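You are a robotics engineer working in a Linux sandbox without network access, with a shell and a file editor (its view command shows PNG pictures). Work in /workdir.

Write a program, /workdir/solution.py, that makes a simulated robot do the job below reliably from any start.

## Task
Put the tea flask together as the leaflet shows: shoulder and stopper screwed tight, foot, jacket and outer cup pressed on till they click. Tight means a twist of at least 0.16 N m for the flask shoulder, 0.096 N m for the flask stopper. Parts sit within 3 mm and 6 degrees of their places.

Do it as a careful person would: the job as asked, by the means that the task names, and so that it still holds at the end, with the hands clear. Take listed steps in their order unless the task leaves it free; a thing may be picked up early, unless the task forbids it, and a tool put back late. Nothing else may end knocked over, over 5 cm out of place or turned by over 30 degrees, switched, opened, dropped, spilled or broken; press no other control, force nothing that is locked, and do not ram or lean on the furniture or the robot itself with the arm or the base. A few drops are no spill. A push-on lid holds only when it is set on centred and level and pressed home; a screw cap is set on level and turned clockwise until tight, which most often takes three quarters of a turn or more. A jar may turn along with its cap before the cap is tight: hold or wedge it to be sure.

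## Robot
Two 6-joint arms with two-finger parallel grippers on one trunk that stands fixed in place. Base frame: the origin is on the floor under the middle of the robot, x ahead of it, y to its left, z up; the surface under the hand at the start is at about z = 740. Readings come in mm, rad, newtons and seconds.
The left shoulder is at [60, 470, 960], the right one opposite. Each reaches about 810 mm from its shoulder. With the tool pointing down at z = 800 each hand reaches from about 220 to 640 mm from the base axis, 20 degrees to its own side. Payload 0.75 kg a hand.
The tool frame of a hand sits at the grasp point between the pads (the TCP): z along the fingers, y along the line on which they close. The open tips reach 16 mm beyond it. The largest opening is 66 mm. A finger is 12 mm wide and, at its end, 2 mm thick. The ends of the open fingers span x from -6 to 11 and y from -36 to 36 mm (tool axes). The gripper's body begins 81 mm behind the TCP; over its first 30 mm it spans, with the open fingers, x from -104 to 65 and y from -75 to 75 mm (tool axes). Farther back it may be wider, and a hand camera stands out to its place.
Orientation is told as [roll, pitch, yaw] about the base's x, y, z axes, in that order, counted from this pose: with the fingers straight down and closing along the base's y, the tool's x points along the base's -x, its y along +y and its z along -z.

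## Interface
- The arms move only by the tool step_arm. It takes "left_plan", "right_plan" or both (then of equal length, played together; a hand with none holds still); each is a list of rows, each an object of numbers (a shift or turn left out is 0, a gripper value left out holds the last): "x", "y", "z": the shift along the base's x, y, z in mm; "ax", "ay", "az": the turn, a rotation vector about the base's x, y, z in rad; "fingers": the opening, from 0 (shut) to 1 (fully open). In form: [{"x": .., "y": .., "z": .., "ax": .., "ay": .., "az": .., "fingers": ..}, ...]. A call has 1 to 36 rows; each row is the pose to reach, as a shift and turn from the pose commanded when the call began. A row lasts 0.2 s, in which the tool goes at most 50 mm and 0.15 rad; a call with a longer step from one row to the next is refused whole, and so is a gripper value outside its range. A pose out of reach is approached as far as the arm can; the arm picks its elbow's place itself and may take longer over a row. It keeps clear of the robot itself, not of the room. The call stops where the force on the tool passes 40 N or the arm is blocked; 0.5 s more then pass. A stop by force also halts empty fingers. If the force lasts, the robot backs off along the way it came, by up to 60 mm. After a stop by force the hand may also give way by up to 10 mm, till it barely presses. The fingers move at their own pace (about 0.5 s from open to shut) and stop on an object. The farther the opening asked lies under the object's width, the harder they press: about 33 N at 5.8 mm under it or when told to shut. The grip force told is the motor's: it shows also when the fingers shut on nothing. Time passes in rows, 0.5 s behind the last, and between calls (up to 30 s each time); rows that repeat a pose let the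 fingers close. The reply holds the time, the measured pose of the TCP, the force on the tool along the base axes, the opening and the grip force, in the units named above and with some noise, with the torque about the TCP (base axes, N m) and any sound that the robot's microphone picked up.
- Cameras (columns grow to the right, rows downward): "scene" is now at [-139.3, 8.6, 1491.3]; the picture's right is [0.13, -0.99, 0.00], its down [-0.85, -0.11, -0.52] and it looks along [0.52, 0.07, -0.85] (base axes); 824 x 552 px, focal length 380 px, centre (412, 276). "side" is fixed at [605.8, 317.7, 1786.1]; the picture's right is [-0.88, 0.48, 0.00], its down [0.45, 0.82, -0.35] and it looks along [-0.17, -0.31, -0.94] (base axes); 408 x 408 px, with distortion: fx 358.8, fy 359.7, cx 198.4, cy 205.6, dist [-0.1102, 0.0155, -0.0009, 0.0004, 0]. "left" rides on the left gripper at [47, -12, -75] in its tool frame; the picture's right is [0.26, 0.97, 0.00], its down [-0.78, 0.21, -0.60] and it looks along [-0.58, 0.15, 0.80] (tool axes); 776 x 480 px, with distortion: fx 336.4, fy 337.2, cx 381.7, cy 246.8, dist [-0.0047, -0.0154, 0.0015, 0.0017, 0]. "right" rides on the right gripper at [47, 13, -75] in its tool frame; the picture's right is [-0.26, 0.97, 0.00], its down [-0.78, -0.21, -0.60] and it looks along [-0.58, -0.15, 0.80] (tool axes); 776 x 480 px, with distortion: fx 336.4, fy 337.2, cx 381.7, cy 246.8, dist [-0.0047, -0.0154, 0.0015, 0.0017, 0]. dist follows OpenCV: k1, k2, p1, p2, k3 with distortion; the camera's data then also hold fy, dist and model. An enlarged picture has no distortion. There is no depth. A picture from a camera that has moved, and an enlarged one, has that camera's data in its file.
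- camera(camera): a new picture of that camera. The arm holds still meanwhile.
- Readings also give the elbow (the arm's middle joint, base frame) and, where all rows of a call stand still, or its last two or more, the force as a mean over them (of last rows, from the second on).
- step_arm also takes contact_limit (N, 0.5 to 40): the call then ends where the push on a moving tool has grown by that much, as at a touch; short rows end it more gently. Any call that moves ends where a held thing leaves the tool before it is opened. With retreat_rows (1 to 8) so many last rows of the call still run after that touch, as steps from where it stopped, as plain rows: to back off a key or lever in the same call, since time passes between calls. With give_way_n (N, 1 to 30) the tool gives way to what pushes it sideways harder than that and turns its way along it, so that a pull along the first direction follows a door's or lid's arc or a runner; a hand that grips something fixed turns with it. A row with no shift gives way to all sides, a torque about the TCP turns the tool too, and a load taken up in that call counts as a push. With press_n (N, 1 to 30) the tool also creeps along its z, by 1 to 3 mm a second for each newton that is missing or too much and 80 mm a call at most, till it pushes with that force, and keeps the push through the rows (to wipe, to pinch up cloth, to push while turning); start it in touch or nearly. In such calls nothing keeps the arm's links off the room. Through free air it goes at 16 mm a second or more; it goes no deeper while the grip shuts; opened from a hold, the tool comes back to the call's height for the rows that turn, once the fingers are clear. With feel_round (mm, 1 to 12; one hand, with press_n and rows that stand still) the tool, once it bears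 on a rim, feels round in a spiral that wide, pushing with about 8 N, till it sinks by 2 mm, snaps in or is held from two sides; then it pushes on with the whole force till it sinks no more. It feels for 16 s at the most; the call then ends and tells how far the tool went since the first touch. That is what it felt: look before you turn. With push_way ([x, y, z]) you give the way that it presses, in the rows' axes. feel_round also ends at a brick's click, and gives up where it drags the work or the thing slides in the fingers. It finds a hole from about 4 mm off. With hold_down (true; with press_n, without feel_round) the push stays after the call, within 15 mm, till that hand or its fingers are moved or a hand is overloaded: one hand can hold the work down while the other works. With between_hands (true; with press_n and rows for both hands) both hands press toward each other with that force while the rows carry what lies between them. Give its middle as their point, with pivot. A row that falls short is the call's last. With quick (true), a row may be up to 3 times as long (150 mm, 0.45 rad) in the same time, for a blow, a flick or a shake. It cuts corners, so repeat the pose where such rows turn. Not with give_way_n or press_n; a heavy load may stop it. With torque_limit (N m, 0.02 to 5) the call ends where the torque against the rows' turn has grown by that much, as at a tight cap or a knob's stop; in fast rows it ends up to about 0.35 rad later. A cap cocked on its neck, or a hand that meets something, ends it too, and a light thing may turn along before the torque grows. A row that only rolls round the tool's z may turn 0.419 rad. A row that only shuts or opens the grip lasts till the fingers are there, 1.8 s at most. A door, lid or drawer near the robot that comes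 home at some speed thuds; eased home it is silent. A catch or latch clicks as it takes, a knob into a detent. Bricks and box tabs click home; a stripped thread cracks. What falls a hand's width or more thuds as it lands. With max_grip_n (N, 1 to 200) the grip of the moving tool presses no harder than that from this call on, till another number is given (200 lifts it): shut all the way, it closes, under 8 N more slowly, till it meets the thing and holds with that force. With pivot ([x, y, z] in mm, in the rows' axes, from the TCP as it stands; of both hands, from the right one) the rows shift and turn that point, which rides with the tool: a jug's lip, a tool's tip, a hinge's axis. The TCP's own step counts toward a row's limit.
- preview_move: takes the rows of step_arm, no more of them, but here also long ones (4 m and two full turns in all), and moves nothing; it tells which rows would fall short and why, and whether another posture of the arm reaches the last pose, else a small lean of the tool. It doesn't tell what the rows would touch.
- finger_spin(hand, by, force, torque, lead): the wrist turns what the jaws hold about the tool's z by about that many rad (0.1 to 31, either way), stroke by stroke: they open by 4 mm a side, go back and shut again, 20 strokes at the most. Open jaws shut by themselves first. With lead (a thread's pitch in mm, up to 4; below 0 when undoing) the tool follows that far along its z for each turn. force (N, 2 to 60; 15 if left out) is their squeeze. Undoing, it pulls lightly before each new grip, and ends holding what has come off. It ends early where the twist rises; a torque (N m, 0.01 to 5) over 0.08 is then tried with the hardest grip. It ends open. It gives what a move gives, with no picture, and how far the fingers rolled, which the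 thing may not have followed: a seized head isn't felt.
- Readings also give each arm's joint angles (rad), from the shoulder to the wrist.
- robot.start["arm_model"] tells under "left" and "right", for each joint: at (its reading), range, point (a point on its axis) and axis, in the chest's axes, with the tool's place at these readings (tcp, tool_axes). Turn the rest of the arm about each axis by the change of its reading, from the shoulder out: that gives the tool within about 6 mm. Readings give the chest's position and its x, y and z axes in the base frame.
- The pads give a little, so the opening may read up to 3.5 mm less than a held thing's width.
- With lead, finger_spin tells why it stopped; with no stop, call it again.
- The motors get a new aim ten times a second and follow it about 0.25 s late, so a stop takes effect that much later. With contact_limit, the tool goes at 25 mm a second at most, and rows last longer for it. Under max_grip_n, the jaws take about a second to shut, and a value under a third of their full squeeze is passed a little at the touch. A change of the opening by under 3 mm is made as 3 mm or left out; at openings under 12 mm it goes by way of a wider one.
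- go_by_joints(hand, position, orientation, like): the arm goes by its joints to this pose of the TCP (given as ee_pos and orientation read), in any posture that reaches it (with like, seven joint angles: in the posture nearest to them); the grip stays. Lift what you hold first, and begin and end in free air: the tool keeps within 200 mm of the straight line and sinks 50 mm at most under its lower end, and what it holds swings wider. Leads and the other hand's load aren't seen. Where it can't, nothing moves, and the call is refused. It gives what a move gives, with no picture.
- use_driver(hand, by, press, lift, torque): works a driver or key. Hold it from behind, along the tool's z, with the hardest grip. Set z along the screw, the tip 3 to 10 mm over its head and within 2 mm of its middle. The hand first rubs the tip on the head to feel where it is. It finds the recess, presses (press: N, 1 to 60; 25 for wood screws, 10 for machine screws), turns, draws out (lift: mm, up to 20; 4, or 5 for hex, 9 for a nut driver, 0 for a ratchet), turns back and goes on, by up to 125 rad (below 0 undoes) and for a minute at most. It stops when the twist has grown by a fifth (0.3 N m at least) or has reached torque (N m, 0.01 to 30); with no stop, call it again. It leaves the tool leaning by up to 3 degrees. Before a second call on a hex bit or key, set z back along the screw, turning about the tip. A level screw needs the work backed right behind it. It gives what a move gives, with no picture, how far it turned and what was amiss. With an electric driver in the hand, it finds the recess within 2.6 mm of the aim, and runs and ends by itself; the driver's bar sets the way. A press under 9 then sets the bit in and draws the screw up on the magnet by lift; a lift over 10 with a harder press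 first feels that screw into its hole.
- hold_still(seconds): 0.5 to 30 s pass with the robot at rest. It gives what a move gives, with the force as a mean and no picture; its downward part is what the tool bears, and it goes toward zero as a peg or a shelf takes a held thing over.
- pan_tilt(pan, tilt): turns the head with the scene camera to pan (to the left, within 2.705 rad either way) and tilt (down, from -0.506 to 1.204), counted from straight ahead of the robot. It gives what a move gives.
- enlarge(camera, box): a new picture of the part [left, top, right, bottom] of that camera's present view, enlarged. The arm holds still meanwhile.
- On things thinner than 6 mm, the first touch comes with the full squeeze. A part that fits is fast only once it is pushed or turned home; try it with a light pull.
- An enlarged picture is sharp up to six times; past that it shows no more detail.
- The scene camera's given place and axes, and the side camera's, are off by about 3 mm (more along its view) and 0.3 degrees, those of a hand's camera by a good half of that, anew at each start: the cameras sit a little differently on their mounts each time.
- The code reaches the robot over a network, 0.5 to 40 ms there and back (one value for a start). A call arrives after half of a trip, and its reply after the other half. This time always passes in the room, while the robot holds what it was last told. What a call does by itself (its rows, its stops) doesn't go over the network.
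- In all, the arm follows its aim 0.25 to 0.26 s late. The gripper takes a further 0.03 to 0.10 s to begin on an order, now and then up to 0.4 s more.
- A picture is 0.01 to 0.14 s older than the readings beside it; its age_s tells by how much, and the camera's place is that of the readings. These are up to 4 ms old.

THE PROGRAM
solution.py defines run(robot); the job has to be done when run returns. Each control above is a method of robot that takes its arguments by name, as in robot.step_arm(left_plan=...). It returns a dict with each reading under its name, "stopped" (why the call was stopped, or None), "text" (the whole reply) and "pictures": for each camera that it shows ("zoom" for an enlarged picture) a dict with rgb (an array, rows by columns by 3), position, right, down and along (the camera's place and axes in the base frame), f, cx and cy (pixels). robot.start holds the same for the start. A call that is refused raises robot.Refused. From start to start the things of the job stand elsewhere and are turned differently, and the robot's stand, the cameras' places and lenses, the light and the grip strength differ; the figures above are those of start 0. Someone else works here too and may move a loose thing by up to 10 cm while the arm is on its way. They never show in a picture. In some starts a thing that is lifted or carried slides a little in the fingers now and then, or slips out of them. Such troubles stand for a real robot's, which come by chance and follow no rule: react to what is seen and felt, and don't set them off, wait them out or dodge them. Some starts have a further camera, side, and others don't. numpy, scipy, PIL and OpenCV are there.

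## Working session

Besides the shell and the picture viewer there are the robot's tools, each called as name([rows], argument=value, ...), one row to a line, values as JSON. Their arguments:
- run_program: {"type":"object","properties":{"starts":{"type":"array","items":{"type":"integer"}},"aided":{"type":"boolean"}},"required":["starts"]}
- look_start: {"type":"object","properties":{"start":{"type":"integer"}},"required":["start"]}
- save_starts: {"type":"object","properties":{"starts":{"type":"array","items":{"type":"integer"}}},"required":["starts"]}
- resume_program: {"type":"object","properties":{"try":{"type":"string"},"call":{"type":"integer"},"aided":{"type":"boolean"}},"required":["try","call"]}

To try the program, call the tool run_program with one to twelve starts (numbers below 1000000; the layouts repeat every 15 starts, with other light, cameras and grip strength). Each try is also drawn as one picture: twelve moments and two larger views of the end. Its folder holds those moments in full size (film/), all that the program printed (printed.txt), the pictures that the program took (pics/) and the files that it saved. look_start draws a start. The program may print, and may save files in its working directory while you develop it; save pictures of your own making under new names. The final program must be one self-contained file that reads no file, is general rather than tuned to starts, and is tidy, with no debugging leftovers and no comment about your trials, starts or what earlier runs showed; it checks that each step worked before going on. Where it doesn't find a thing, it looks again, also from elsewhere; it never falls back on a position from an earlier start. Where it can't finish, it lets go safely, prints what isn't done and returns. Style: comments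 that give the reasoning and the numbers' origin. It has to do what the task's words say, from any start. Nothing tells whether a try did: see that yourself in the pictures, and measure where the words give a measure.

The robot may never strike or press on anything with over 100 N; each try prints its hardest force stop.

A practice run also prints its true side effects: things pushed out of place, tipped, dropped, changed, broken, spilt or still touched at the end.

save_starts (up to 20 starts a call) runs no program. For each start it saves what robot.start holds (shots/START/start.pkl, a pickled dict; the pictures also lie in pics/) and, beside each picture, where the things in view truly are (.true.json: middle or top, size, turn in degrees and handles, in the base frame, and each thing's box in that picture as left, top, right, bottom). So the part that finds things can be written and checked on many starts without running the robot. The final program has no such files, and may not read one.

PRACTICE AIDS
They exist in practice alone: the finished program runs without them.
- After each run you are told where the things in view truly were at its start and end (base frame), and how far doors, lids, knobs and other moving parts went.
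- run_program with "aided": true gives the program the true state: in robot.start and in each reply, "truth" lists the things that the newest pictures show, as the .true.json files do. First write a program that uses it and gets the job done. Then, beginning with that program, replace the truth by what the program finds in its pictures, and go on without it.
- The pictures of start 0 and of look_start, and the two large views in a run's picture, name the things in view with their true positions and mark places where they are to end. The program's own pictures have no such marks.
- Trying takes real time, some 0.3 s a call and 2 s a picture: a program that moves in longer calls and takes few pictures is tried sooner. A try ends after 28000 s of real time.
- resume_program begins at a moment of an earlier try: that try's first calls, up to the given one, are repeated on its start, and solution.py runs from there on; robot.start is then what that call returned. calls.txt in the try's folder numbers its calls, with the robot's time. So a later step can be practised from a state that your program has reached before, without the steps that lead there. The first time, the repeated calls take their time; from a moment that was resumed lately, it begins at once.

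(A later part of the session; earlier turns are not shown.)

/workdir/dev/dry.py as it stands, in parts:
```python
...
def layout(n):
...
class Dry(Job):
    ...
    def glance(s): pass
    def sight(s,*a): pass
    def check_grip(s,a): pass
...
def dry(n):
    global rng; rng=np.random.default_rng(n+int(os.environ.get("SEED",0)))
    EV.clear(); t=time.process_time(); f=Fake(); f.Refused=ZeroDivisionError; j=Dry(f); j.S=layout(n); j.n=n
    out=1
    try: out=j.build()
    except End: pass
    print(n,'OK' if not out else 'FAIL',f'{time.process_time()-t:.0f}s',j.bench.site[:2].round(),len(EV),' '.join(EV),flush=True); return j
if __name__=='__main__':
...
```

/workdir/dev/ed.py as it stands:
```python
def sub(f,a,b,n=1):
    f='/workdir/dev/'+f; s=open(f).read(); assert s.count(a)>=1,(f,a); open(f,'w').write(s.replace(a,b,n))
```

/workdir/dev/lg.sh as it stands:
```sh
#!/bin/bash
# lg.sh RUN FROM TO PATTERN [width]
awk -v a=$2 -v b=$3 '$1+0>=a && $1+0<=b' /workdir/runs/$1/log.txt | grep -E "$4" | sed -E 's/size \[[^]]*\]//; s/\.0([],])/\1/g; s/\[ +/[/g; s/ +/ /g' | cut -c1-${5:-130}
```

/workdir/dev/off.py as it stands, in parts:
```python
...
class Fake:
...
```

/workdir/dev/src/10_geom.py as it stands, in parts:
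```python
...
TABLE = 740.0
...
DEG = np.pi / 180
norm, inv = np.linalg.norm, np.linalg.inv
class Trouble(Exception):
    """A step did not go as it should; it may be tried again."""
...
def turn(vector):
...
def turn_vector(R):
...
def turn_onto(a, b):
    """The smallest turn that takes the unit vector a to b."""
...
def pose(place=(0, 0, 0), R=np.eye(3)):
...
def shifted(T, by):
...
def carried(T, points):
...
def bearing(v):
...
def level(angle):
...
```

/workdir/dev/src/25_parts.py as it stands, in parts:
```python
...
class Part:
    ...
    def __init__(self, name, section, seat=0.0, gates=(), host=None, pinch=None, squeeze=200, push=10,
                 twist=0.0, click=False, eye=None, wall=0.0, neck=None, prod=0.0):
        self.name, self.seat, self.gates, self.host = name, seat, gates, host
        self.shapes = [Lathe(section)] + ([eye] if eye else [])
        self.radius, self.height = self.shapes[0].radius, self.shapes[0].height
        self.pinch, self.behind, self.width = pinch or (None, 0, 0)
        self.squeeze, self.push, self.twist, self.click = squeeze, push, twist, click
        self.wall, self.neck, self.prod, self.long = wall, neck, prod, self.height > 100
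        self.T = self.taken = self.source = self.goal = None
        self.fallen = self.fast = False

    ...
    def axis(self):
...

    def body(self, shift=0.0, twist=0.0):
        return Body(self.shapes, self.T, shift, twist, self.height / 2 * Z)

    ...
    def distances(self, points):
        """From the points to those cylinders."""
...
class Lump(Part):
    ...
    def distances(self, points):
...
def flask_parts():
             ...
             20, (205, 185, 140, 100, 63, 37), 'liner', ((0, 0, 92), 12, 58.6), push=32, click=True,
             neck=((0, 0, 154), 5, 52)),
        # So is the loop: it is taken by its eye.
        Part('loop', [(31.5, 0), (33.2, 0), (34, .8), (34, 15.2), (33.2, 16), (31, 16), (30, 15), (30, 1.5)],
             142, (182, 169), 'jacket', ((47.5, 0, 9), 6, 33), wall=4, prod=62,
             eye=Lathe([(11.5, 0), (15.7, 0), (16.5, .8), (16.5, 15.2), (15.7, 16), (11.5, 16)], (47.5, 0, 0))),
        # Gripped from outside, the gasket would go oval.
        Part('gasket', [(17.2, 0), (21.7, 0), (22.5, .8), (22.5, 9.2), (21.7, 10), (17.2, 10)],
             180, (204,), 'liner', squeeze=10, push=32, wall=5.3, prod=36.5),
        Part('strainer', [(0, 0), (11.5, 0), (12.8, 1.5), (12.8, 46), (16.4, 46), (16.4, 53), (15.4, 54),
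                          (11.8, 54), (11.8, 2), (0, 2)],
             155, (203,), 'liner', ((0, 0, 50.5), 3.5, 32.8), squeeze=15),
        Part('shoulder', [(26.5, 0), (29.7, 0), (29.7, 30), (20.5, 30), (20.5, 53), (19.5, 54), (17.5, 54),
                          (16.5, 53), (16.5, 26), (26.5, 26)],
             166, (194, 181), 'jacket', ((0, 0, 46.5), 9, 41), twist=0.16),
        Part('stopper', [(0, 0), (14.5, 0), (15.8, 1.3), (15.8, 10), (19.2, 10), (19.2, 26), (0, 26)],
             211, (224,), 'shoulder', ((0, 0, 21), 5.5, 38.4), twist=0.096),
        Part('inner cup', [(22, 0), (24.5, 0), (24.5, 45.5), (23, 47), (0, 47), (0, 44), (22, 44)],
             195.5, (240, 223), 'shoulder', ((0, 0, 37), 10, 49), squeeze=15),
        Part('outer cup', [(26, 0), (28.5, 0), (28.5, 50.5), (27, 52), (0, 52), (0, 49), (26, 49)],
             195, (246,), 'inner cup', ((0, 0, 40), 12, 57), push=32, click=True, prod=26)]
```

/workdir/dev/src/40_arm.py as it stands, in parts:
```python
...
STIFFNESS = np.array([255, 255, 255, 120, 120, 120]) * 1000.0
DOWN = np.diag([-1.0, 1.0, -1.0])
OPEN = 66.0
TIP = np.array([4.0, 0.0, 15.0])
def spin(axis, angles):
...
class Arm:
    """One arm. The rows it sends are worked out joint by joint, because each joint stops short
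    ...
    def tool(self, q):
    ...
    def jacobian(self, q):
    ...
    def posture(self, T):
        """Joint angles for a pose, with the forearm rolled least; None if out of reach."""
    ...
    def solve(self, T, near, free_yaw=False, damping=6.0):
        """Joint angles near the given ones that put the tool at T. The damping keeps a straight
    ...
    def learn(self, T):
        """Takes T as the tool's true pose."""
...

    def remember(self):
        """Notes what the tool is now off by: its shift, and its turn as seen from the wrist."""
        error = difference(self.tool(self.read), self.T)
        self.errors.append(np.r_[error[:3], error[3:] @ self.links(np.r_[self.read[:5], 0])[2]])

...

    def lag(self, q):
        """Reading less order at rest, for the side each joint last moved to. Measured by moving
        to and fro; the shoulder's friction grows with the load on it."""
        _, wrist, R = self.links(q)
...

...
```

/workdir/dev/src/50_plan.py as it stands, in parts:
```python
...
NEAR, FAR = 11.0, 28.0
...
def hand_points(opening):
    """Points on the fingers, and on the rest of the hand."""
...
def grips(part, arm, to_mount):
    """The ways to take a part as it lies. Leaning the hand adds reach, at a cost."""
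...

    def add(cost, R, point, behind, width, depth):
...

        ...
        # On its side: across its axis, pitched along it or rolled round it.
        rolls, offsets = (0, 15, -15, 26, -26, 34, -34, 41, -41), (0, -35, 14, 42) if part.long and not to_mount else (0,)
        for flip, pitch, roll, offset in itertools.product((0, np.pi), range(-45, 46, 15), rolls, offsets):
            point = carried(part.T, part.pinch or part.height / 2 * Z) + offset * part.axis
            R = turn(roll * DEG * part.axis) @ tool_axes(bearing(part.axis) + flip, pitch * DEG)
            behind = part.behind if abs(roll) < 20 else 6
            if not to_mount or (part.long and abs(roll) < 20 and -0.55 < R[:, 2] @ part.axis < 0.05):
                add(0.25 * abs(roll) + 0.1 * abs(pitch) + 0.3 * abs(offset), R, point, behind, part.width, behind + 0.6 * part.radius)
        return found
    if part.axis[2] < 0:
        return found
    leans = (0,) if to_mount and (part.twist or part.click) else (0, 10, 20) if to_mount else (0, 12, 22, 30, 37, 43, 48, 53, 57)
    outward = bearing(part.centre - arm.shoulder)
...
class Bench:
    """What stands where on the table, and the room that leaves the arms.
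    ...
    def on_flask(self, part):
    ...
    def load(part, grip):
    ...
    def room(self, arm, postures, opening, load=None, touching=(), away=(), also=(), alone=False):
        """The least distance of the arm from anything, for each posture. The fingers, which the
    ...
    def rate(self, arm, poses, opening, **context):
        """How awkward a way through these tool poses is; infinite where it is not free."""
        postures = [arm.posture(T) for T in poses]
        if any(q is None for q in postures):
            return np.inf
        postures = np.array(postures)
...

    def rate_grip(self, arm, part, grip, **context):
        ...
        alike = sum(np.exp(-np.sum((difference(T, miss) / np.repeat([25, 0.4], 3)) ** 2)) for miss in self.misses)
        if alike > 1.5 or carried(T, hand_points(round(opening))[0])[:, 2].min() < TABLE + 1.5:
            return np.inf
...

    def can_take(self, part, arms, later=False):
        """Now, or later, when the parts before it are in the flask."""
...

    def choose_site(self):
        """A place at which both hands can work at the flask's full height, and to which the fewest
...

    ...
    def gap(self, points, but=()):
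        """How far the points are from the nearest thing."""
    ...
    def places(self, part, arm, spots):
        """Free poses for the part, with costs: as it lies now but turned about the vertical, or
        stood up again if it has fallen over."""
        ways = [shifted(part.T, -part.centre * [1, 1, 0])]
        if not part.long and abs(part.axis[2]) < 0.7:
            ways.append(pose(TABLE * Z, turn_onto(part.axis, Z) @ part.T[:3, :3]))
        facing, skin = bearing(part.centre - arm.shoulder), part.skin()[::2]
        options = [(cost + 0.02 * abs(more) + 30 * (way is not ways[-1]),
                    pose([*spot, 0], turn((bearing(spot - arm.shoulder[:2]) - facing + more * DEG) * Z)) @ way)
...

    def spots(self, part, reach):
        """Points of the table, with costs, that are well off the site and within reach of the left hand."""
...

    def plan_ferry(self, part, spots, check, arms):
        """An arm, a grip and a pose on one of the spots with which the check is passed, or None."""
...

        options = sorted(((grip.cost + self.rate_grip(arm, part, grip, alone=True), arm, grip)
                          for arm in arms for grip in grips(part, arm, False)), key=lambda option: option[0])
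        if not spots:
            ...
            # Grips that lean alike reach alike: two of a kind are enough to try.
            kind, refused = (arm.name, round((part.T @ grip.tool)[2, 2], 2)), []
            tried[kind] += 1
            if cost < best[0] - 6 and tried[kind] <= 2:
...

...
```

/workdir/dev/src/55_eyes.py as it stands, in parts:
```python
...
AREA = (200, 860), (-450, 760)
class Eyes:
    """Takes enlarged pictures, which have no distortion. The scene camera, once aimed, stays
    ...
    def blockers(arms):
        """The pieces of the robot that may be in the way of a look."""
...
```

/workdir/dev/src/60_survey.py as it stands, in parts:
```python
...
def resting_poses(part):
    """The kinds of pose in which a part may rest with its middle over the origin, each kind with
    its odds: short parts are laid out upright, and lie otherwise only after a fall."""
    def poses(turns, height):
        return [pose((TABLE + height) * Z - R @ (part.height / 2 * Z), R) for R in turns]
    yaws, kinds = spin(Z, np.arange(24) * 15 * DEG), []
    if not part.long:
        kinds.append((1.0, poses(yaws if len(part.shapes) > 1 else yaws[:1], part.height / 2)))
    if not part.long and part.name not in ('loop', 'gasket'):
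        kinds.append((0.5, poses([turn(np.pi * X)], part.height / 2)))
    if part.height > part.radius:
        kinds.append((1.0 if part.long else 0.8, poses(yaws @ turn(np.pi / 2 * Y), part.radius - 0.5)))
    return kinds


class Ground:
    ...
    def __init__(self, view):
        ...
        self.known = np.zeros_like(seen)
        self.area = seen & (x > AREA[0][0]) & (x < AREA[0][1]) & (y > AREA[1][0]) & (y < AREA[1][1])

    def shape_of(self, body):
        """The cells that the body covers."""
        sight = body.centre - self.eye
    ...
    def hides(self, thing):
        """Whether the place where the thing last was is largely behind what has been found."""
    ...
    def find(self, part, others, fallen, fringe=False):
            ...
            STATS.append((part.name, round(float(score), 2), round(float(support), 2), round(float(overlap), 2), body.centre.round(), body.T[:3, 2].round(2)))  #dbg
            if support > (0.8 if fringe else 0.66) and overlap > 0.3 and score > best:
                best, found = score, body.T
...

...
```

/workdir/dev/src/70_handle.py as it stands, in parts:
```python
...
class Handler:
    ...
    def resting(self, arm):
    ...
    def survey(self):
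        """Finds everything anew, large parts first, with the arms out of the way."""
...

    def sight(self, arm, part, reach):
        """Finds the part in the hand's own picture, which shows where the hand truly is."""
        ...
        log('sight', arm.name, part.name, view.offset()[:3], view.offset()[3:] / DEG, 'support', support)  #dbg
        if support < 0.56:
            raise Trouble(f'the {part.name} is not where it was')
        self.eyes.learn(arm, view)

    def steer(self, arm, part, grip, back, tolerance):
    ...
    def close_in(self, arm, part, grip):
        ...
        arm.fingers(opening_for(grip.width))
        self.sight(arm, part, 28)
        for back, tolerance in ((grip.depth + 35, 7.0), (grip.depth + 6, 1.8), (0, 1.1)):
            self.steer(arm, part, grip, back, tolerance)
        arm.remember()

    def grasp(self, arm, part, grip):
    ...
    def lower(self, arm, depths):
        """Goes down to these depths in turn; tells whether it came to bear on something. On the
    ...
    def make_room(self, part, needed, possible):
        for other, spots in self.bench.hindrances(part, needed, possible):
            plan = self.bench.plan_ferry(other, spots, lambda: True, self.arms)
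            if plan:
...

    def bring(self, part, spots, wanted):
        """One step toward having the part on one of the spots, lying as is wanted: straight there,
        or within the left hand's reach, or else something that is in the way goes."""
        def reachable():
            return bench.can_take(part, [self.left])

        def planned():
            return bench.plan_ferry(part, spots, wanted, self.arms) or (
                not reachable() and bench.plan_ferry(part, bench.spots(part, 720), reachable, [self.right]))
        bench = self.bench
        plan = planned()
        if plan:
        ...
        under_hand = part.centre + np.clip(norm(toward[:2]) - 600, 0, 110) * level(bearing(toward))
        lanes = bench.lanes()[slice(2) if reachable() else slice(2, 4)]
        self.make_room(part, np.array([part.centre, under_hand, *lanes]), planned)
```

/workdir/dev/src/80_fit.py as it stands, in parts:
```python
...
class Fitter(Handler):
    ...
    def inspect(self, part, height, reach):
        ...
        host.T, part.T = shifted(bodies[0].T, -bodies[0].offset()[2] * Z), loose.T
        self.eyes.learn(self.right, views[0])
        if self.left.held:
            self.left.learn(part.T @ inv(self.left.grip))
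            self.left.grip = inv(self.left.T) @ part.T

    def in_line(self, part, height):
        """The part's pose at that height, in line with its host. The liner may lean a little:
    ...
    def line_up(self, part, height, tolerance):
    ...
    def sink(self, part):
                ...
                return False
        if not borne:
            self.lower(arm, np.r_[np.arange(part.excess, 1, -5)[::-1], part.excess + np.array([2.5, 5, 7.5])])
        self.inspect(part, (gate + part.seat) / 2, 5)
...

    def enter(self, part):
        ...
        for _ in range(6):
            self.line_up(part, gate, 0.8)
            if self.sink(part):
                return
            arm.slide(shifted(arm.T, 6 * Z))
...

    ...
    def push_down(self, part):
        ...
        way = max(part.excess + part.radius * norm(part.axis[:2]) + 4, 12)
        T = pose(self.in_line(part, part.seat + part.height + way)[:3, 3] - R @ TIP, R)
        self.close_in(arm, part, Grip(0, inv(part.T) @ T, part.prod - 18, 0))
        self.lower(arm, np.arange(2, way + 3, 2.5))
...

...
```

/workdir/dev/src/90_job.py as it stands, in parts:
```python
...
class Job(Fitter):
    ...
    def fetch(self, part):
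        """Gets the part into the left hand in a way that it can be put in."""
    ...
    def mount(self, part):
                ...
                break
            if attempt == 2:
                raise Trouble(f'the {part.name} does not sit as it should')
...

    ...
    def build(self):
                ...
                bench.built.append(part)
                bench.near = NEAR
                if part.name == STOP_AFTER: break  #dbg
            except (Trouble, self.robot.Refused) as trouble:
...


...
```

View /workdir/pics/a.png

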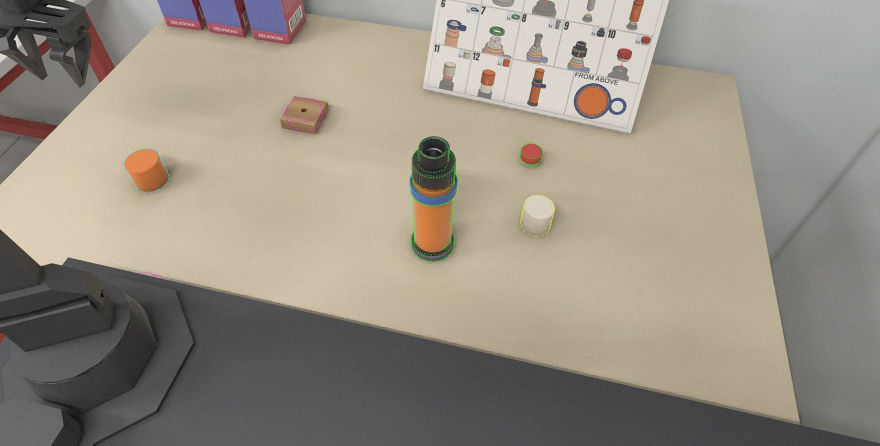

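```bash
cd /workdir/dev && cat > e_.py <<'E'
from ed import sub
s=open('src/40_arm.py').read()
a=s.index("    def remember(self):"); b=s.index("    def lag(self, q):")
s=s[:a]+'''    def causes(self, q, point):
        """How each cause of error, at its usual size, shifts and turns the tool at that point:
        the six joints' readings, and the place of the scene camera."""
        J = self.jacobian(q)
        J[:3] += np.cross(J[3:].T, point - self.tool(q)[:3, 3]).T
        return np.c_[J * JOINT_ERRORS, CAMERA_ERROR * np.eye(6, 3)]

    def remember(self, point):
        """Notes what the tool is off by at the point where a camera has measured it. The parts
        are round, so they tell least about the turn round the vertical."""
        move = self.T @ inv(self.tool(self.read))
        error = np.r_[carried(move, point) - point, turn_vector(move[:3, :3])]
        self.errors.append(np.c_[self.causes(self.read, point), error] / np.c_[[1.5, 1.5, 1.5, DEG, DEG, 3 * DEG]])

    def expect(self, q):
        """Sets the offsets for a new posture from the causes that best explain all errors so far.
        An error that does not fit, as when a part was not where it was thought, counts for less."""
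        errors, T = np.reshape(self.errors, (-1, 6, 10)), self.tool(q)
        weights = np.ones(len(errors))
        for _ in range(4):
            rows = np.r_[np.eye(9, 10), (errors * weights[:, None, None]).reshape(-1, 10)]
            sizes = np.linalg.lstsq(rows[:, :9], rows[:, 9], None)[0]
            weights = 1 / np.hypot(1, norm(errors @ np.r_[sizes, -1], axis=1) / 4)
        error = self.causes(q, T[:3, 3]) @ sizes
        change = self.solve(pose(T[:3, 3] + error[:3], turn(error[3:]) @ T[:3, :3]), q, damping=40) - q - self.offset
        self.offset, self.aim = self.offset + change, self.aim + change

'''+s[b:]
s=s.replace("""DOWN = np.diag""","""# How far the joints' readings and the scene camera are mostly off, by the hands' cameras.
JOINT_ERRORS, CAMERA_ERROR = np.array([0.45, 0.45, 0.45, 2.2, 1.4, 1.6]) * DEG, 4.5
DOWN = np.diag""")
open('src/40_arm.py','w').write(s)
sub('src/70_handle.py',"        arm.remember()\n","        arm.remember(part.centre)\n")
sub('src/70_handle.py',"""        if support < 0.56:
            raise Trouble(f'the {part.name} is not where it was')
        self.eyes.learn(arm, view)
""","""        if support > 0.56:
            return self.eyes.learn(arm, view)
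        # Most likely someone has moved it. If not, as in the flask or at a second go, the hand is far off.
        if reach > 40 or not (self.bench.on_flask(part) or self.bench.misses[1:]):
            raise Trouble(f'the {part.name} is not where it was')
        self.sight(arm, part, reach + 20)
""")
sub('src/80_fit.py',"""        self.eyes.learn(self.right, views[0])
""","""        self.eyes.learn(self.right, views[0])
        if moved:
            self.right.remember(middle)
""")
sub('src/80_fit.py',"""            self.line_up(part, gate, 0.8)
""","""            self.line_up(part, gate, 0.8)
            arm.remember(part.centre)
""")
sub('src/80_fit.py',"""        if not borne:
            self.lower(arm, np.r_""","""        # A ring that is held by its wall goes no farther, for the fingertip inside it meets the rim.
        if part.pinch and not borne:
            self.lower(arm, np.r_""")
sub('src/80_fit.py',"""        T = pose(self.in_line(part, part.seat + part.height + way)[:3, 3] - R @ TIP, R)
""","""        T = pose(np.r_[carried(part.T, part.height * Z)[:2], TABLE + part.seat + part.height + way] - R @ TIP, R)
""")
sub('src/90_job.py',"            if attempt == 2:","            if attempt == 3:")
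sub('src/90_job.py',"                bench.near = NEAR\n","                bench.near, bench.misses = NEAR, []\n")
sub('src/25_parts.py',"prod=36.5","prod=37")
sub('src/60_survey.py',"""            if support > (0.8 if fringe else 0.66) and overlap > 0.3 and score > best:""","""            if (support > 0.8 and count > 20 if fringe else support > 0.66) and overlap > 0.3 and score > best:""")
sub('src/60_survey.py',"""(y > AREA[1][0]) & (y < AREA[1][1])
""","""(y > AREA[1][0]) & (y < AREA[1][1])
        for blocker in view.blockers:
            self.area[self.area] = ~blocker.hides(self.points[self.area], self.eye)
""")
E
python3 e_.py && python3 build.py && cat > a_.py <<'E'
from off import *
D=pickle.load(open('errs.pkl','rb'))
out=collections.defaultdict(list)
for r,S in D.items():
    for h in ('left','right'):
        a=Arm(Fake(),h); seen=set(); last=None
        for hh,tag,read,q,c in S:
            if hh!=h or (last is not None and np.allclose(last,read,atol=.01)): continue
            last=read
            a.read=read; a.expect(q); Tp,T=a.T,a.tool(q); 
            p=carried(T,[-60,0,130] if tag=='watch' else [4,0,25]); move=T@inv(Tp); pp=carried(T,[0,0,65])
            kind=h[0]+(' watch' if tag=='watch' else ' side' if (h=='right' and 'jacket' in tag and read[4]<0) or tag in('landed liner','landed jacket') else ' down')
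            if kind not in seen: seen.add(kind); kind+='1'
            e=(norm(carried(move,pp)-pp),norm(turn_vector(move[:3,:3]))/DEG); out[kind].append(e)
            if e[0]>11 and kind[-1]!='1': print(r,h,tag,c,np.round(e,1),q.round(2))
            a.offset=q-read; a.remember(p)
print('  ',' | '.join(f"{k} {np.mean(v,0)[0]:.1f}/{np.max(v,0)[0]:.0f}mm {np.mean(v,0)[1]:.1f}/{np.max(v,0)[1]:.1f}" for k,v in sorted(out.items())))
E
OMP_NUM_THREADS=1 python3 a_.py; cat tsv.py | head -40
```

```text
2281 lines
028_start23 left gripped liner 306 [ 13.90   0.10] [-0.75  0.32  1.60 -0.06  1.14 -1.43]
029_start16 left gripped jacket 242 [ 12.30   2.90] [-0.28  1.09  0.88  0.36  0.50 -2.09]
029_start28 right watch 306 [ 12.20   4.30] [ 1.21  0.56  1.58 -0.20  0.42  0.16]
   l down 2.4/14mm 1.7/7.9 | l down1 7.1/12mm 2.3/5.5 | l side 4.2/7mm 3.8/11.7 | l side1 4.6/10mm 2.7/8.1 | r down 2.6/10mm 1.6/3.7 | r down1 5.0/11mm 1.9/4.1 | r side 3.4/8mm 2.9/8.1 | r side1 3.0/6mm 1.9/3.0 | r watch 2.5/12mm 1.0/6.2 | r watch1 9.1/19mm 3.3/5.5
from off import *
import sys,time
fs=[f for f in sorted(glob.glob('/workdir/runs/02[2-9]*/overview18.pkl'))][int(sys.argv[1])::2]
for f in fs:
    d=pickle.load(open(f,'rb')); v=View(d); v.blockers=[]; t0=time.time()
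    g=Ground(v); found=[]; o=[]; parts=sorted(flask_parts(),key=lambda p:-p.radius*p.height); E=[]
    for p in parts:
        T=g.find(p,found,False)
        if T is None: T=g.find(p,found,True); o.append(p.name+':2')
        if T is None: T=g.find(p,found,False,True); o.append(p.name+':3')
        if T is None: o.append('MISSING'); continue
        p.T=T; found.append(p.body()); g.explain(found[-1]); t=d['truth'].get(dbg.TRUE[p.name])
        if t:
            E.append(norm(p.centre-t['centre']))
            if E[-1]>16 or angle_between(p.axis,dbg.true_pose(t,p.height)[:3,2])>0.15: o.append(f'BAD {p.name} {E[-1]:.0f}')
    l,w=g.obstacles()
    for p in parts:
        for a in ((True,False),(False,True)):
            T=g.find(p,found,*a)
            if T is not None: o.append(f'FALSE {p.name} {a} {T[:2,3].round()}')
    print(f.split('/')[3],f'{max(E+[0]):.0f}',len(l),o,f'{time.time()-t0:.0f}s',flush=True)
```

```bash
cd /workdir/dev && cat > e_.py <<'E'
from ed import sub
sub('src/70_handle.py',"""        if support > 0.56:
            return self.eyes.learn(arm, view)
        # Most likely someone has moved it. If not, as in the flask or at a second go, the hand is far off.
        if reach > 40 or not (self.bench.on_flask(part) or self.bench.misses[1:]):
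            raise Trouble(f'the {part.name} is not where it was')
        self.sight(arm, part, reach + 20)
""","""        if support > 0.56:
            self.eyes.learn(arm, view)
        elif wider:
            self.sight(arm, part, reach + 20)
        else:
            raise Trouble(f'the {part.name} is not where it was')
""")
sub('src/70_handle.py',"    def sight(self, arm, part, reach):","    def sight(self, arm, part, reach, wider=False):")
sub('src/70_handle.py',"""        self.sight(arm, part, 28)
""","""        # A part that is not found has most likely been moved, but not in the flask or at a second go.
        self.sight(arm, part, 28, wider=self.bench.on_flask(part) or len(self.bench.misses) > 1)
""")
sub('tsv.py',"v.blockers=[]","v.blockers=Eyes.blockers([])")
sub('tsv.py',"02[2-9]*","02[89]*")
sub('dry.py',"def sight(s,*a)","def sight(s,*a,**k)")
E
python3 e_.py; python3 build.py; export OMP_NUM_THREADS=1; (python3 tsv.py 0 > /tmp/t0.txt & python3 tsv.py 1 > /tmp/t1.txt; wait); cat /tmp/t0.txt /tmp/t1.txt | cut -c1-200
```

```text
2282 lines
028_start15 14 1 [] 70s
028_start20 18 1 ['BAD loop 18'] 71s
028_start24 17 1 ['BAD loop 17'] 85s
028_start29 10 1 [] 63s
029_start17 23 1 ['BAD loop 23'] 74s
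029_start22 14 1 [] 82s
029_start27 22 1 ['BAD jacket 5', 'BAD loop 22'] 79s
028_start18 17 1 ['BAD jacket 3', 'BAD loop 17'] 69s
028_start23 13 1 [] 73s
028_start26 17 1 ['BAD loop 17'] 64s
029_start16 13 1 [] 75s
029_start19 14 1 [] 69s
029_start25 24 1 ['BAD loop 24'] 58s
029_start28 18 1 ['BAD loop 18'] 84s
```

```bash
cd /workdir/dev && for r in 029_start27 028_start18; do ./lg.sh $r 0 400 "found jacket|held jacket" 200; done; grep -n "def true_pose" -A14 dbg.py
```

```text
18 found jacket (array([456.16, 292.78, 771.75]), array([0.08, 1.00, 0.01])) TRUE [461, 294, 772] tilt 89 yaw 178.0 z [725, 818]
271 held jacket [-0.12 -0.46 -0.38] [0.07 -0.00 -0.22] 0.88 57.40 TRUE [460, 294, 809] tilt 89 yaw 178.0 z [763, 856]
18 found jacket (array([351.49, 391.96, 771.84]), array([-0.99, -0.12, 0.02])) TRUE [352, 389, 772] tilt 89 yaw 95.0 z [724, 819]
271 held jacket [2.82 0.20 0.76] [0.02 -0.20 -0.03] 0.88 56.90 TRUE [353, 389, 813] tilt 89 yaw 96.0 z [765, 860]
11:def true_pose(t,height):
12-    from scipy.spatial.transform import Rotation
13-    c=np.array(t['centre'],float); y=np.radians(t['yaw']); T=np.eye(4); n=t['name']
14-    if t['tilt']>45:
15-        R=Rotation.from_euler('ZY',[y+(1.5*np.pi if 'liner' in n else np.pi),np.radians(t['tilt'])]).as_matrix()
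16-    else: R=Rotation.from_euler('z',y).as_matrix()
17-    if 'loop' in n: c=c-15*R[:,0]
18-    T[:3,:3]=R; T[:3,3]=c-R[:,2]*height/2
19-    if t['tilt']<=45: T[2,3]=740
20-    return T
```

```bash
cd /workdir/runs && for f in 0[12]*/log.txt; do awk -v f=$f '/TROUBLE.*left the tool/{p=$3; s=1; print f, $1, $3, $12,$13} s&&/ found /{sub(/size \[[^]]*\]/,""); gsub(/array/,""); print "    ", substr($0,1,150)} /checkpoint/{s=0}' $f; done; cat ../dev/exp.py | head -30
```

```text
027_start7/log.txt 61 boot 8 (left
     76 found boot (([274.81, 287.99, 746.50]), ([-0.00, -0.00, -1.00])) TRUE [272.0, 285.0, 746.0]  tilt 0 yaw 26.0 z [740.0, 753.0]
028_start20/log.txt 369 loop in row
     381 found loop (([474.15, 260.37, 748.00]), ([0.00, 0.00, 1.00])) TRUE [488.0, 270.0, 748.0]  tilt 0 yaw 74.0 z [740.0, 756.0]
029_start22/log.txt 165 cushion in row
     177 found cushion None TRUE [351.0, 149.0, 772.0]  tilt 0 yaw -102.0 z [760.0, 784.0]
029_start25/log.txt 149 liner in row
     160 found liner (([499.85, 351.91, 762.58]), ([-0.30,  0.95, -0.00])) TRUE [506.0, 350.0, 764.0]  tilt 90 yaw -162.0 z [735.0, 792.0]
     160 found strainer (([556.39, 325.40, 767.00]), ([ 0.00, -0.00,  1.00])) TRUE [564.0, 324.0, 767.0]  tilt 0 yaw 141.0 z [740.0, 794.0]
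029_start41/log.txt 553 loop in row
     568 found loop (([312.41, -72.12, 748.00]), ([0.00, 0.00, 1.00])) TRUE [318.0, -51.0, 748.0]  tilt 0 yaw 80.0 z [740.0, 756.0]
def experiment(job):
    v = job.eyes.overview(); job.robot.camera(camera='scene')
    v.image = None
    pickle.dump(dict(rgb=v.rgb, f=v.f, cx=v.origin[0] + .5, cy=v.origin[1] + .5, position=v.T[:3, 3], right=v.T[:3, 0], down=v.T[:3, 1], along=v.T[:3, 2], truth=SEEN), open('overview.pkl', 'wb'))
```

```bash
cd /workdir/dev && cp -r src bak/src_029b && cat > e_.py <<'E'
from ed import sub
sub('src/50_plan.py',"""        for flip, pitch, roll, offset in itertools.product((0, np.pi), range(-45, 46, 15), rolls, offsets):""",
"""        pitches = range(-45, 46, 15) if part.long else (-53, -45, -37, -20, 0, 20, 37, 45, 53)
        for flip, pitch, roll, offset in itertools.product((0, np.pi), pitches, rolls, offsets):""")
sub('src/50_plan.py',"""    if part.axis[2] < 0:
        return found
""","")
sub('src/50_plan.py',"""            continue
        if part.pinch and not""","""            continue
        if part.axis[2] < 0:
            # On its head: by its base, only to lay it on its side.
            if part.base < OPEN - 4 and not to_mount:
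                add(cost, R, carried(part.T, 6 * Z), 4, part.base, 10)
            continue
        if part.pinch and not""")
sub('src/25_parts.py',"""        self.pinch, self.behind, self.width = pinch""","""        self.base = 2 * max(radius for radius, height in section if height < 8)
        self.pinch, self.behind, self.width = pinch""")
sub('src/50_plan.py',"""    def choose_site(self):""",'''    def handy(self, part):
        """Whether the left hand can take it, and a short part from its top end, so that it can be stood up."""
        return any((part.long or grip.tool[2, 2] < -0.52) and self.rate_grip(self.left, part, grip, alone=True) < np.inf
                   for grip in grips(part, self.left, False))

    def choose_site(self):''')
sub('src/50_plan.py',"""turned about the vertical, or
        stood up again if it has fallen over.\"\"\"
        ways = [shifted(part.T, -part.centre * [1, 1, 0])]
        if not part.long and abs(part.axis[2]) < 0.7:
            ways.append(pose(TABLE * Z, turn_onto(part.axis, Z) @ part.T[:3, :3]))
        facing, skin = bearing(part.centre - arm.shoulder), part.skin()[::2]
""","""turned about the vertical, or,
        if it has fallen over, a quarter turn nearer to upright.\"\"\"
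        facing, skin = bearing(part.centre - arm.shoulder), part.skin()[::2]
        ways = [shifted(part.T, -part.centre * [1, 1, 0])]
        if not part.long and part.axis[2] < 0.7:
            ways.append(part.resting(turn_onto(part.axis, Z if part.axis[2] > -0.7 else -level(facing)) @ part.T[:3, :3]))
""")
sub('src/25_parts.py',"""    def body(self""",'''    def resting(self, R):
        """Its pose when it is turned like that and rests on the table, its middle over the origin."""
        height = self.height / 2 if abs(R[2, 2]) > 0.7 else self.radius - 0.5
        return pose((TABLE + height) * Z - R @ (self.height / 2 * Z), R)

    def body(self''')
sub('src/60_survey.py',"""    \"\"\"The kinds of pose in which a part may rest with its middle over the origin, each kind with
    its odds: short parts are laid out upright, and lie otherwise only after a fall.\"\"\"
    def poses(turns, height):
        return [pose((TABLE + height) * Z - R @ (part.height / 2 * Z), R) for R in turns]
    yaws, kinds = spin(Z, np.arange(24) * 15 * DEG), []
    if not part.long:
        kinds.append((1.0, poses(yaws if len(part.shapes) > 1 else yaws[:1], part.height / 2)))
    if not part.long and part.name not in ('loop', 'gasket'):
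        kinds.append((0.5, poses([turn(np.pi * X)], part.height / 2)))
    if part.height > part.radius:
        kinds.append((1.0 if part.long else 0.8, poses(yaws @ turn(np.pi / 2 * Y), part.radius - 0.5)))
    return kinds
""","""    \"\"\"The kinds of pose in which a part may rest, each kind with its odds: short parts are laid
    out upright, and lie otherwise only after a fall. Flat rings land flat.\"\"\"
    yaws, kinds = spin(Z, np.arange(24) * 15 * DEG), []
    if not part.long:
        kinds.append((1.0, yaws if len(part.shapes) > 1 else yaws[:1]))
    if not part.wall:
        kinds.append((1.0 if part.long else 0.8, yaws @ turn(np.pi / 2 * Y)))
    if not part.long and not part.wall:
        kinds.append((0.8, [turn(np.pi * X)]))
    return [(odds, [part.resting(R) for R in turns]) for odds, turns in kinds]
""")
sub('src/50_plan.py',"""        postures = [arm.posture(T) for T in poses]
        if any(q is None for q in postures):
""","""        postures = [arm.posture(T) for T in poses]
        if any(q is None for q in postures) or carried(poses[0], hand_points(round(opening))[0])[:, 2].min() < TABLE + 1.5:
""")
sub('src/50_plan.py',"""        if alike > 1.5 or carried(T, hand_points(round(opening))[0])[:, 2].min() < TABLE + 1.5:""","""        if alike > 1.5:""")
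sub('src/70_handle.py',"""        or within the left hand's reach, or else something that is in the way goes.\"\"\"
        def reachable():
            return bench.can_take(part, [self.left])

        def planned():
            return bench.plan_ferry(part, spots, wanted, self.arms) or (
                not reachable() and bench.plan_ferry(part, bench.spots(part, 720), reachable, [self.right]))
        bench = self.bench
""","""        or to where it lies handy, or else something that is in the way goes.\"\"\"
        def planned():
            return bench.plan_ferry(part, spots, wanted) or (not handy() and bench.plan_ferry(part, bench.spots(part, 720), handy))
        bench, handy = self.bench, functools.partial(self.bench.handy, part)
""")
sub('src/70_handle.py',"slice(2) if reachable() else","slice(2) if handy() else")
sub('src/70_handle.py',"plan_ferry(other, spots, lambda: True, self.arms)","plan_ferry(other, spots, lambda: True)")
sub('src/50_plan.py',"def plan_ferry(self, part, spots, check, arms):","def plan_ferry(self, part, spots, check):")
sub('src/50_plan.py',"""                          for arm in arms for grip in grips(part, arm, False)), key""","""                          for arm in (self.left, self.right) for grip in grips(part, arm, False)), key""")
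E
python3 e_.py; python3 build.py; cat > fall.py <<'E'
"""Dry run in which parts have fallen over: python3 fall.py seed..."""
from dry import *
import dry as D
for seed in map(int,sys.argv[1:]):
    r=np.random.default_rng(seed); f=Fake(); f.Refused=ZeroDivisionError; j=Dry(f); j.S=layout(seed%15); j.n=seed%15; j.survey(); b=j.bench
    p=b[['foot','cushion','strainer','shoulder','stopper','inner cup','outer cup'][seed%7]]; k=b.parts.index(p)
    site=np.array([375,135,740.])
    for q in b.parts[:k]: q.T=pose(site+q.seat*Z); b.built.append(q)
    for q in b.parts[k+1:]:
        if q.distances(site+10*Z)<90: q.T=None
    head=seed%2
    while True:
        xy=r.uniform([270,-200],[650,550]); p.T=shifted(p.resting(turn(np.pi*X) if head else turn(r.uniform(0,7)*Z)@turn(np.pi/2*Y)),[*xy,0])
        if b.gap(carried(p.T,p.skin()),[p]).min()>15: break
    EV.clear(); t=time.process_time(); ax=p.axis
    try: j.fetch(p); o='OK'
    except Trouble as e: o=f'FAIL {e}'
    print(seed,p.name,xy.round(),ax.round(1).tolist(),o,f'{time.process_time()-t:.0f}s',b.near,*EV,flush=True)
E
export OMP_NUM_THREADS=1; (timeout 550 python3 fall.py 0 1 4 5 8 9 12 13 16 17 20 21 > /tmp/t0.txt 2>&1 & timeout 550 python3 fall.py 2 3 6 7 10 11 14 15 18 19 22 23 > /tmp/t1.txt 2>&1; wait); sort -n /tmp/t0.txt /tmp/t1.txt | cut -c1-200
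```

```text
2291 lines
0 foot [ 276.00  410.00] [1.0, 0.1, 0.0] OK 40s 11.0 foot:l40
1 cushion [ 464.00  513.00] [0.0, -0.0, -1.0] OK 115s 11.0 cushion:l48 cushion:l45
2 strainer [ 369.00   24.00] [0.8, -0.6, 0.0] OK 34s 11.0 strainer:r40
3 shoulder [303.00 -22.00] [0.0, -0.0, -1.0] OK 153s 11.0 shoulder:l43 shoulder:l37
4 stopper [ 628.00  183.00] [0.9, 0.5, 0.0] FAIL the hands have no room to work on the stopper 95s 5.0 stopper:l25
5 inner cup [ 466.00   14.00] [0.0, -0.0, -1.0] OK 82s 11.0 inner cup:r53 inner cup:l45
6 outer cup [ 475.00   57.00] [-0.8, 0.5, 0.0] OK 58s 11.0 outer cup:r34 outer cup:l45
7 foot [ 384.00  455.00] [0.0, -0.0, -1.0] FAIL the hands have no room to work on the foot 106s 5.0 foot:l48
8 cushion [ 436.00   80.00] [0.7, 0.7, 0.0] OK 59s 11.0 cushion:l40
9 strainer [ 601.00   15.00] [0.0, -0.0, -1.0] FAIL the left arm has no free way 41s 11.0 strainer:r53 strainer:l45
10 shoulder [ 489.00  365.00] [0.9, -0.5, 0.0] OK 39s 11.0 shoulder:l20
11 stopper [ 326.00  496.00] [0.0, -0.0, -1.0] FAIL the hands have no room to work on the stopper 37s 5.0
12 inner cup [ 365.00  510.00] [0.2, 1.0, 0.0] OK 18s 11.0 inner cup:l37
13 outer cup [578.00  -4.00] [0.0, -0.0, -1.0] OK 40s 11.0 outer cup:r48 outer cup:l37
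16 strainer [ 485.00  123.00] [0.8, 0.6, 0.0] OK 49s 11.0 strainer:l20
```

```bash
cd /workdir/dev && cat > e_.py <<'E'
from ed import sub
sub('src/50_plan.py',"""        postures = [arm.posture(T) for T in poses]
        if any(q is None for q in postures) or carried(poses[0], hand_points(round(opening))[0])[:, 2].min() < TABLE + 1.5:
""","""        fingers, rest = (carried(poses[0], points)[:, 2].min() - TABLE for points in hand_points(round(opening)))
        if fingers < 1.5 or rest < self.near:
            return np.inf
        postures = [arm.posture(T) for T in poses]
        if any(q is None for q in postures):
""")
sub('src/50_plan.py',"""        rolls, offsets = (0, 15, -15, 26, -26, 34, -34, 41, -41), (0, -35, 14, 42) if part.long and not to_mount else (0,)
        pitches = range(-45, 46, 15) if part.long else (-53, -45, -37, -20, 0, 20, 37, 45, 53)
        for flip, pitch, roll, offset in itertools.product((0, np.pi), pitches, rolls, offsets):
""","""        rolls, offsets = (0, 15, -15, 26, -26, 34, -34, 41, -41), (0, -35, 14, 42) if part.long and not to_mount else (0,)
        leans = list(itertools.product(range(-45, 46, 15) if part.long else [0], rolls))
        # To stand a short part up, the hand leans by half of the quarter turn before, and by half after.
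        leans += [] if part.long else [(pitch, 0) for pitch in (37, -37, 45, -45, 53, -53)]
        for flip, (pitch, roll), offset in itertools.product((0, np.pi), leans, offsets):
""")
sub('src/50_plan.py',"""            kind, refused = (arm.name, round((part.T @ grip.tool)[2, 2], 2)), []
""","""            kind, refused = (arm.name, round((part.T @ grip.tool)[2, 2], 2), *([] if part.long else grip.tool[2].round(1))), []
""")
E
python3 e_.py; export OMP_NUM_THREADS=1; (timeout 550 python3 fall.py 0 1 4 5 8 9 12 13 16 17 20 21 25 28 > /tmp/t0.txt 2>&1 & timeout 550 python3 fall.py 2 3 6 7 10 11 14 15 18 19 22 23 32 35 > /tmp/t1.txt 2>&1; wait); sort -n /tmp/t0.txt /tmp/t1.txt | cut -c1-200
```

```text
0 foot [ 276.00  410.00] [1.0, 0.1, 0.0] OK 13s 11.0 foot:l0 foot:l37
1 cushion [ 464.00  513.00] [0.0, -0.0, -1.0] OK 15s 11.0 cushion:l48 cushion:l45
2 strainer [ 369.00   24.00] [0.8, -0.6, 0.0] OK 11s 11.0 strainer:l0 strainer:l37
3 shoulder [303.00 -22.00] [0.0, -0.0, -1.0] OK 31s 11.0 shoulder:l43 shoulder:l37
4 stopper [ 628.00  183.00] [0.9, 0.5, 0.0] FAIL the hands have no room to work on the stopper 4s 5.0 stopper:l15
5 inner cup [ 466.00   14.00] [0.0, -0.0, -1.0] OK 21s 11.0 inner cup:r53 inner cup:l45
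6 outer cup [ 475.00   57.00] [-0.8, 0.5, 0.0] OK 12s 11.0 outer cup:r34 outer cup:l45
7 foot [ 384.00  455.00] [0.0, -0.0, -1.0] FAIL the hands have no room to work on the foot 15s 5.0 foot:l48 foot:l0
8 cushion [ 436.00   80.00] [0.7, 0.7, 0.0] OK 15s 11.0 cushion:l37
9 strainer [ 601.00   15.00] [0.0, -0.0, -1.0] OK 9s 11.0 strainer:l53 strainer:l37
10 shoulder [ 489.00  365.00] [0.9, -0.5, 0.0] OK 12s 11.0 shoulder:l0 shoulder:l37
11 stopper [ 326.00  496.00] [0.0, -0.0, -1.0] FAIL the hands have no room to work on the stopper 8s 5.0
12 inner cup [ 365.00  510.00] [0.2, 1.0, 0.0] OK 9s 11.0 inner cup:l37
13 outer cup [578.00  -4.00] [0.0, -0.0, -1.0] OK 13s 11.0 outer cup:r48 outer cup:l45
14 foot [ 586.00   71.00] [0.2, -1.0, 0.0] OK 11s 11.0 foot:l45 foot:l45
15 cushion [ 533.00  412.00] [0.0, -0.0, -1.0] OK 54s 11.0 cushion:l53 outer cup:l0 cushion:l45
16 strainer [ 485.00  123.00] [0.8, 0.6, 0.0] OK 6s 5.0 inner cup:l22 strainer:l0 strainer:l37
17 shoulder [591.00 -79.00] [0.0, -0.0, -1.0] OK 37s 11.0 shoulder:r48 shoulder:l37
18 stopper [ 422.00  338.00] [-0.4, 0.9, 0.0] OK 34s 11.0 stopper:l37
19 inner cup [ 430.00  494.00] [0.0, -0.0, -1.0] OK 10s 11.0 inner cup:l48 inner cup:l45
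20 outer cup [ 469.00  107.00] [0.9, 0.5, 0.0] FAIL the hands have no room to work on the outer cup 0s 5.0
21 foot [ 510.00  536.00] [0.0, -0.0, -1.0] OK 10s 11.0 foot:l53 foot:l45
22 cushion [409.00 -51.00] [0.8, 0.6, 0.0] OK 24s 11.0 shoulder:l37 cushion:r0 cushion:l45
23 strainer [ 534.00  281.00] [0.0, -0.0, -1.0] OK 10s 11.0 strainer:l53 strainer:l37
25 stopper [ 331.00 -200.00] [0.0, -0.0, -1.0] FAIL the hands have no room to work on the stopper 14s 5.0 stopper:l53
28 foot [ 282.00 -162.00] [-0.7, 0.7, 0.0] OK 9s 11.0 foot:r0 foot:l37
32 stopper [ 331.00  229.00] [-0.9, 0.5, 0.0] OK 27s 11.0 stopper:l15 stopper:l45
35 foot [ 625.00  510.00] [0.0, -0.0, -1.0] OK 11s 11.0 foot:l48 foot:l37
```

```bash
cd /workdir/dev && cat > e_.py <<'E'
from ed import sub
sub('src/50_plan.py',"""        \"\"\"Whether the left hand can take it, and a short part from its top end, so that it can be stood up.\"\"\"
        return any((part.long or grip.tool[2, 2] < -0.52) and self.rate_grip(self.left, part, grip, alone=True) < np.inf
                   for grip in grips(part, self.left, False))
""","""        \"\"\"Whether the left hand can take it, and a short part so as to clear the table when that is stood up.\"\"\"
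        return any((part.long or carried(grip.tool, hand_points(OPEN)[1])[:, 2].min() > self.near)
                   and self.rate_grip(self.left, part, grip, alone=True) < np.inf for grip in grips(part, self.left, False))
""")
sub('src/50_plan.py',"(37, -37, 45, -45, 53, -53)]","(18, -18, 37, -37, 43, -43, 48, -48, 53, -53)]")
E
python3 e_.py; export OMP_NUM_THREADS=1; (timeout 550 python3 fall.py 4 20 25 39 42 46 49 53 56 > /tmp/t0.txt 2>&1 & timeout 550 python3 fall.py 7 11 14 60 63 67 70 74 77 > /tmp/t1.txt 2>&1; wait); sort -n /tmp/t0.txt /tmp/t1.txt | cut -c1-200
```

```text
4 stopper [ 628.00  183.00] [0.9, 0.5, 0.0] OK 69s 5.0 stopper:l15 stopper:l43
7 foot [ 384.00  455.00] [0.0, -0.0, -1.0] OK 18s 11.0 foot:l48 foot:l43
11 stopper [ 326.00  496.00] [0.0, -0.0, -1.0] FAIL the hands have no room to work on the stopper 10s 5.0
14 foot [ 586.00   71.00] [0.2, -1.0, 0.0] OK 12s 11.0 foot:l43 foot:l48
20 outer cup [ 469.00  107.00] [0.9, 0.5, 0.0] OK 92s 5.0 outer cup:l18 outer cup:l43
25 stopper [ 331.00 -200.00] [0.0, -0.0, -1.0] FAIL the left arm has no free way 9s 11.0 stopper:l53
39 stopper [ 461.00  205.00] [0.0, -0.0, -1.0] OK 26s 11.0 stopper:l53 stopper:l37
42 foot [ 535.00 -129.00] [0.9, 0.5, 0.0] OK 41s 11.0 foot:r18 foot:l37
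46 stopper [ 614.00 -142.00] [-0.3, 0.9, 0.0] OK 78s 8.0 stopper:r15 stopper:l48
49 foot [ 408.00  245.00] [0.0, -0.0, -1.0] OK 32s 11.0 jacket:l0 foot:l48 foot:l43
53 stopper [ 274.00  339.00] [0.0, -0.0, -1.0] FAIL the hands have no room to work on the stopper 6s 5.0
56 foot [ 545.00  208.00] [-0.1, 1.0, 0.0] OK 19s 11.0 foot:l37
60 stopper [ 393.00 -180.00] [0.9, 0.4, 0.0] OK 75s 5.0 inner cup:r30 stopper:r37 stopper:r37
63 foot [ 483.00  544.00] [0.0, -0.0, -1.0] OK 21s 11.0 foot:l43 foot:l43
67 stopper [ 427.00 -105.00] [0.0, -0.0, -1.0] OK 48s 11.0 inner cup:l30 stopper:r48 stopper:l37
70 foot [ 637.00  355.00] [-1.0, -0.1, 0.0] OK 9s 11.0 foot:l0 foot:l43
74 stopper [ 610.00  191.00] [0.0, -1.0, 0.0] OK 48s 11.0 stopper:l15 stopper:l37
77 foot [ 412.00  393.00] [0.0, -0.0, -1.0] OK 13s 11.0 foot:l43 foot:l43
```

```bash
cd /workdir/dev && cat > a_.py <<'E'
import sys; sys.argv=['x','25']
import dry
from dry import *
old=Bench.route
def route(s,arm,goal):
    try: return old(s,arm,goal)
    except Trouble:
        print(arm.aim,arm.T[:3,3],goal,arm.tool(goal)[:3,3])
        ctx=dict(opening=arm.opening, load=s.load(arm.held, arm.grip))
        print(s.room(arm,np.linspace(arm.aim,goal,15),**ctx).round())
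        for q in (arm.aim,goal):
          for h,k in ((60, 0), (120, 20), (40, 80), (180, 70), (120, 140), (250, 130), (320, 200), (160, -80)):
            v=arm.posture(shifted(arm.tool(q),h*Z-k*level(q[0]))); print(h,k,None if v is None else s.room(arm,np.linspace(q,v,8),**ctx).round().astype(int))
        raise
Bench.route=route
exec(open('fall.py').read())
E
python3 a_.py
```

```text
[-1.19  1.03  1.00  0.00  0.19 -0.00] [ 328.68 -193.84  809.82] [-0.44  0.83  1.29 -0.00  1.67 -0.00] [ 419.18  298.76  805.09]
[ 40.00  29.00  14.00   1.00  -9.00 -17.00 -27.00 -25.00 -22.00 -18.00 -11.00  -8.00   8.00  28.00  46.00]
60 0 [ 40  43  43  49  51  51  51  51]
120 20 [ 40  42  50  49  48  52  60  77]
40 80 [ 40  39  39  40  35  31  26  21]
180 70 [ 40  49  46  48  65  77  80  99]
120 140 [ 40  46  40  35  35  51  50  49]
250 130 [ 40  48  48  78  80  99  99  99]
320 200 [ 40  47  70  88  99  99  99  99]
160 -80 None
60 0 [ 46  54  55  55  55  55  55  56]
120 20 [ 46  55  55  55  59  62  63  65]
40 80 [ 46  52  55  57  58  58  59  62]
180 70 [ 46  55  57  62  62  66  78  95]
120 140 [ 46  55  58  59  63  69  82  94]
250 130 None
320 200 None
160 -80 None
25 stopper [ 331.00 -200.00] [0.0, -0.0, -1.0] FAIL the left arm has no free way 9s 11.0 stopper:l53
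```

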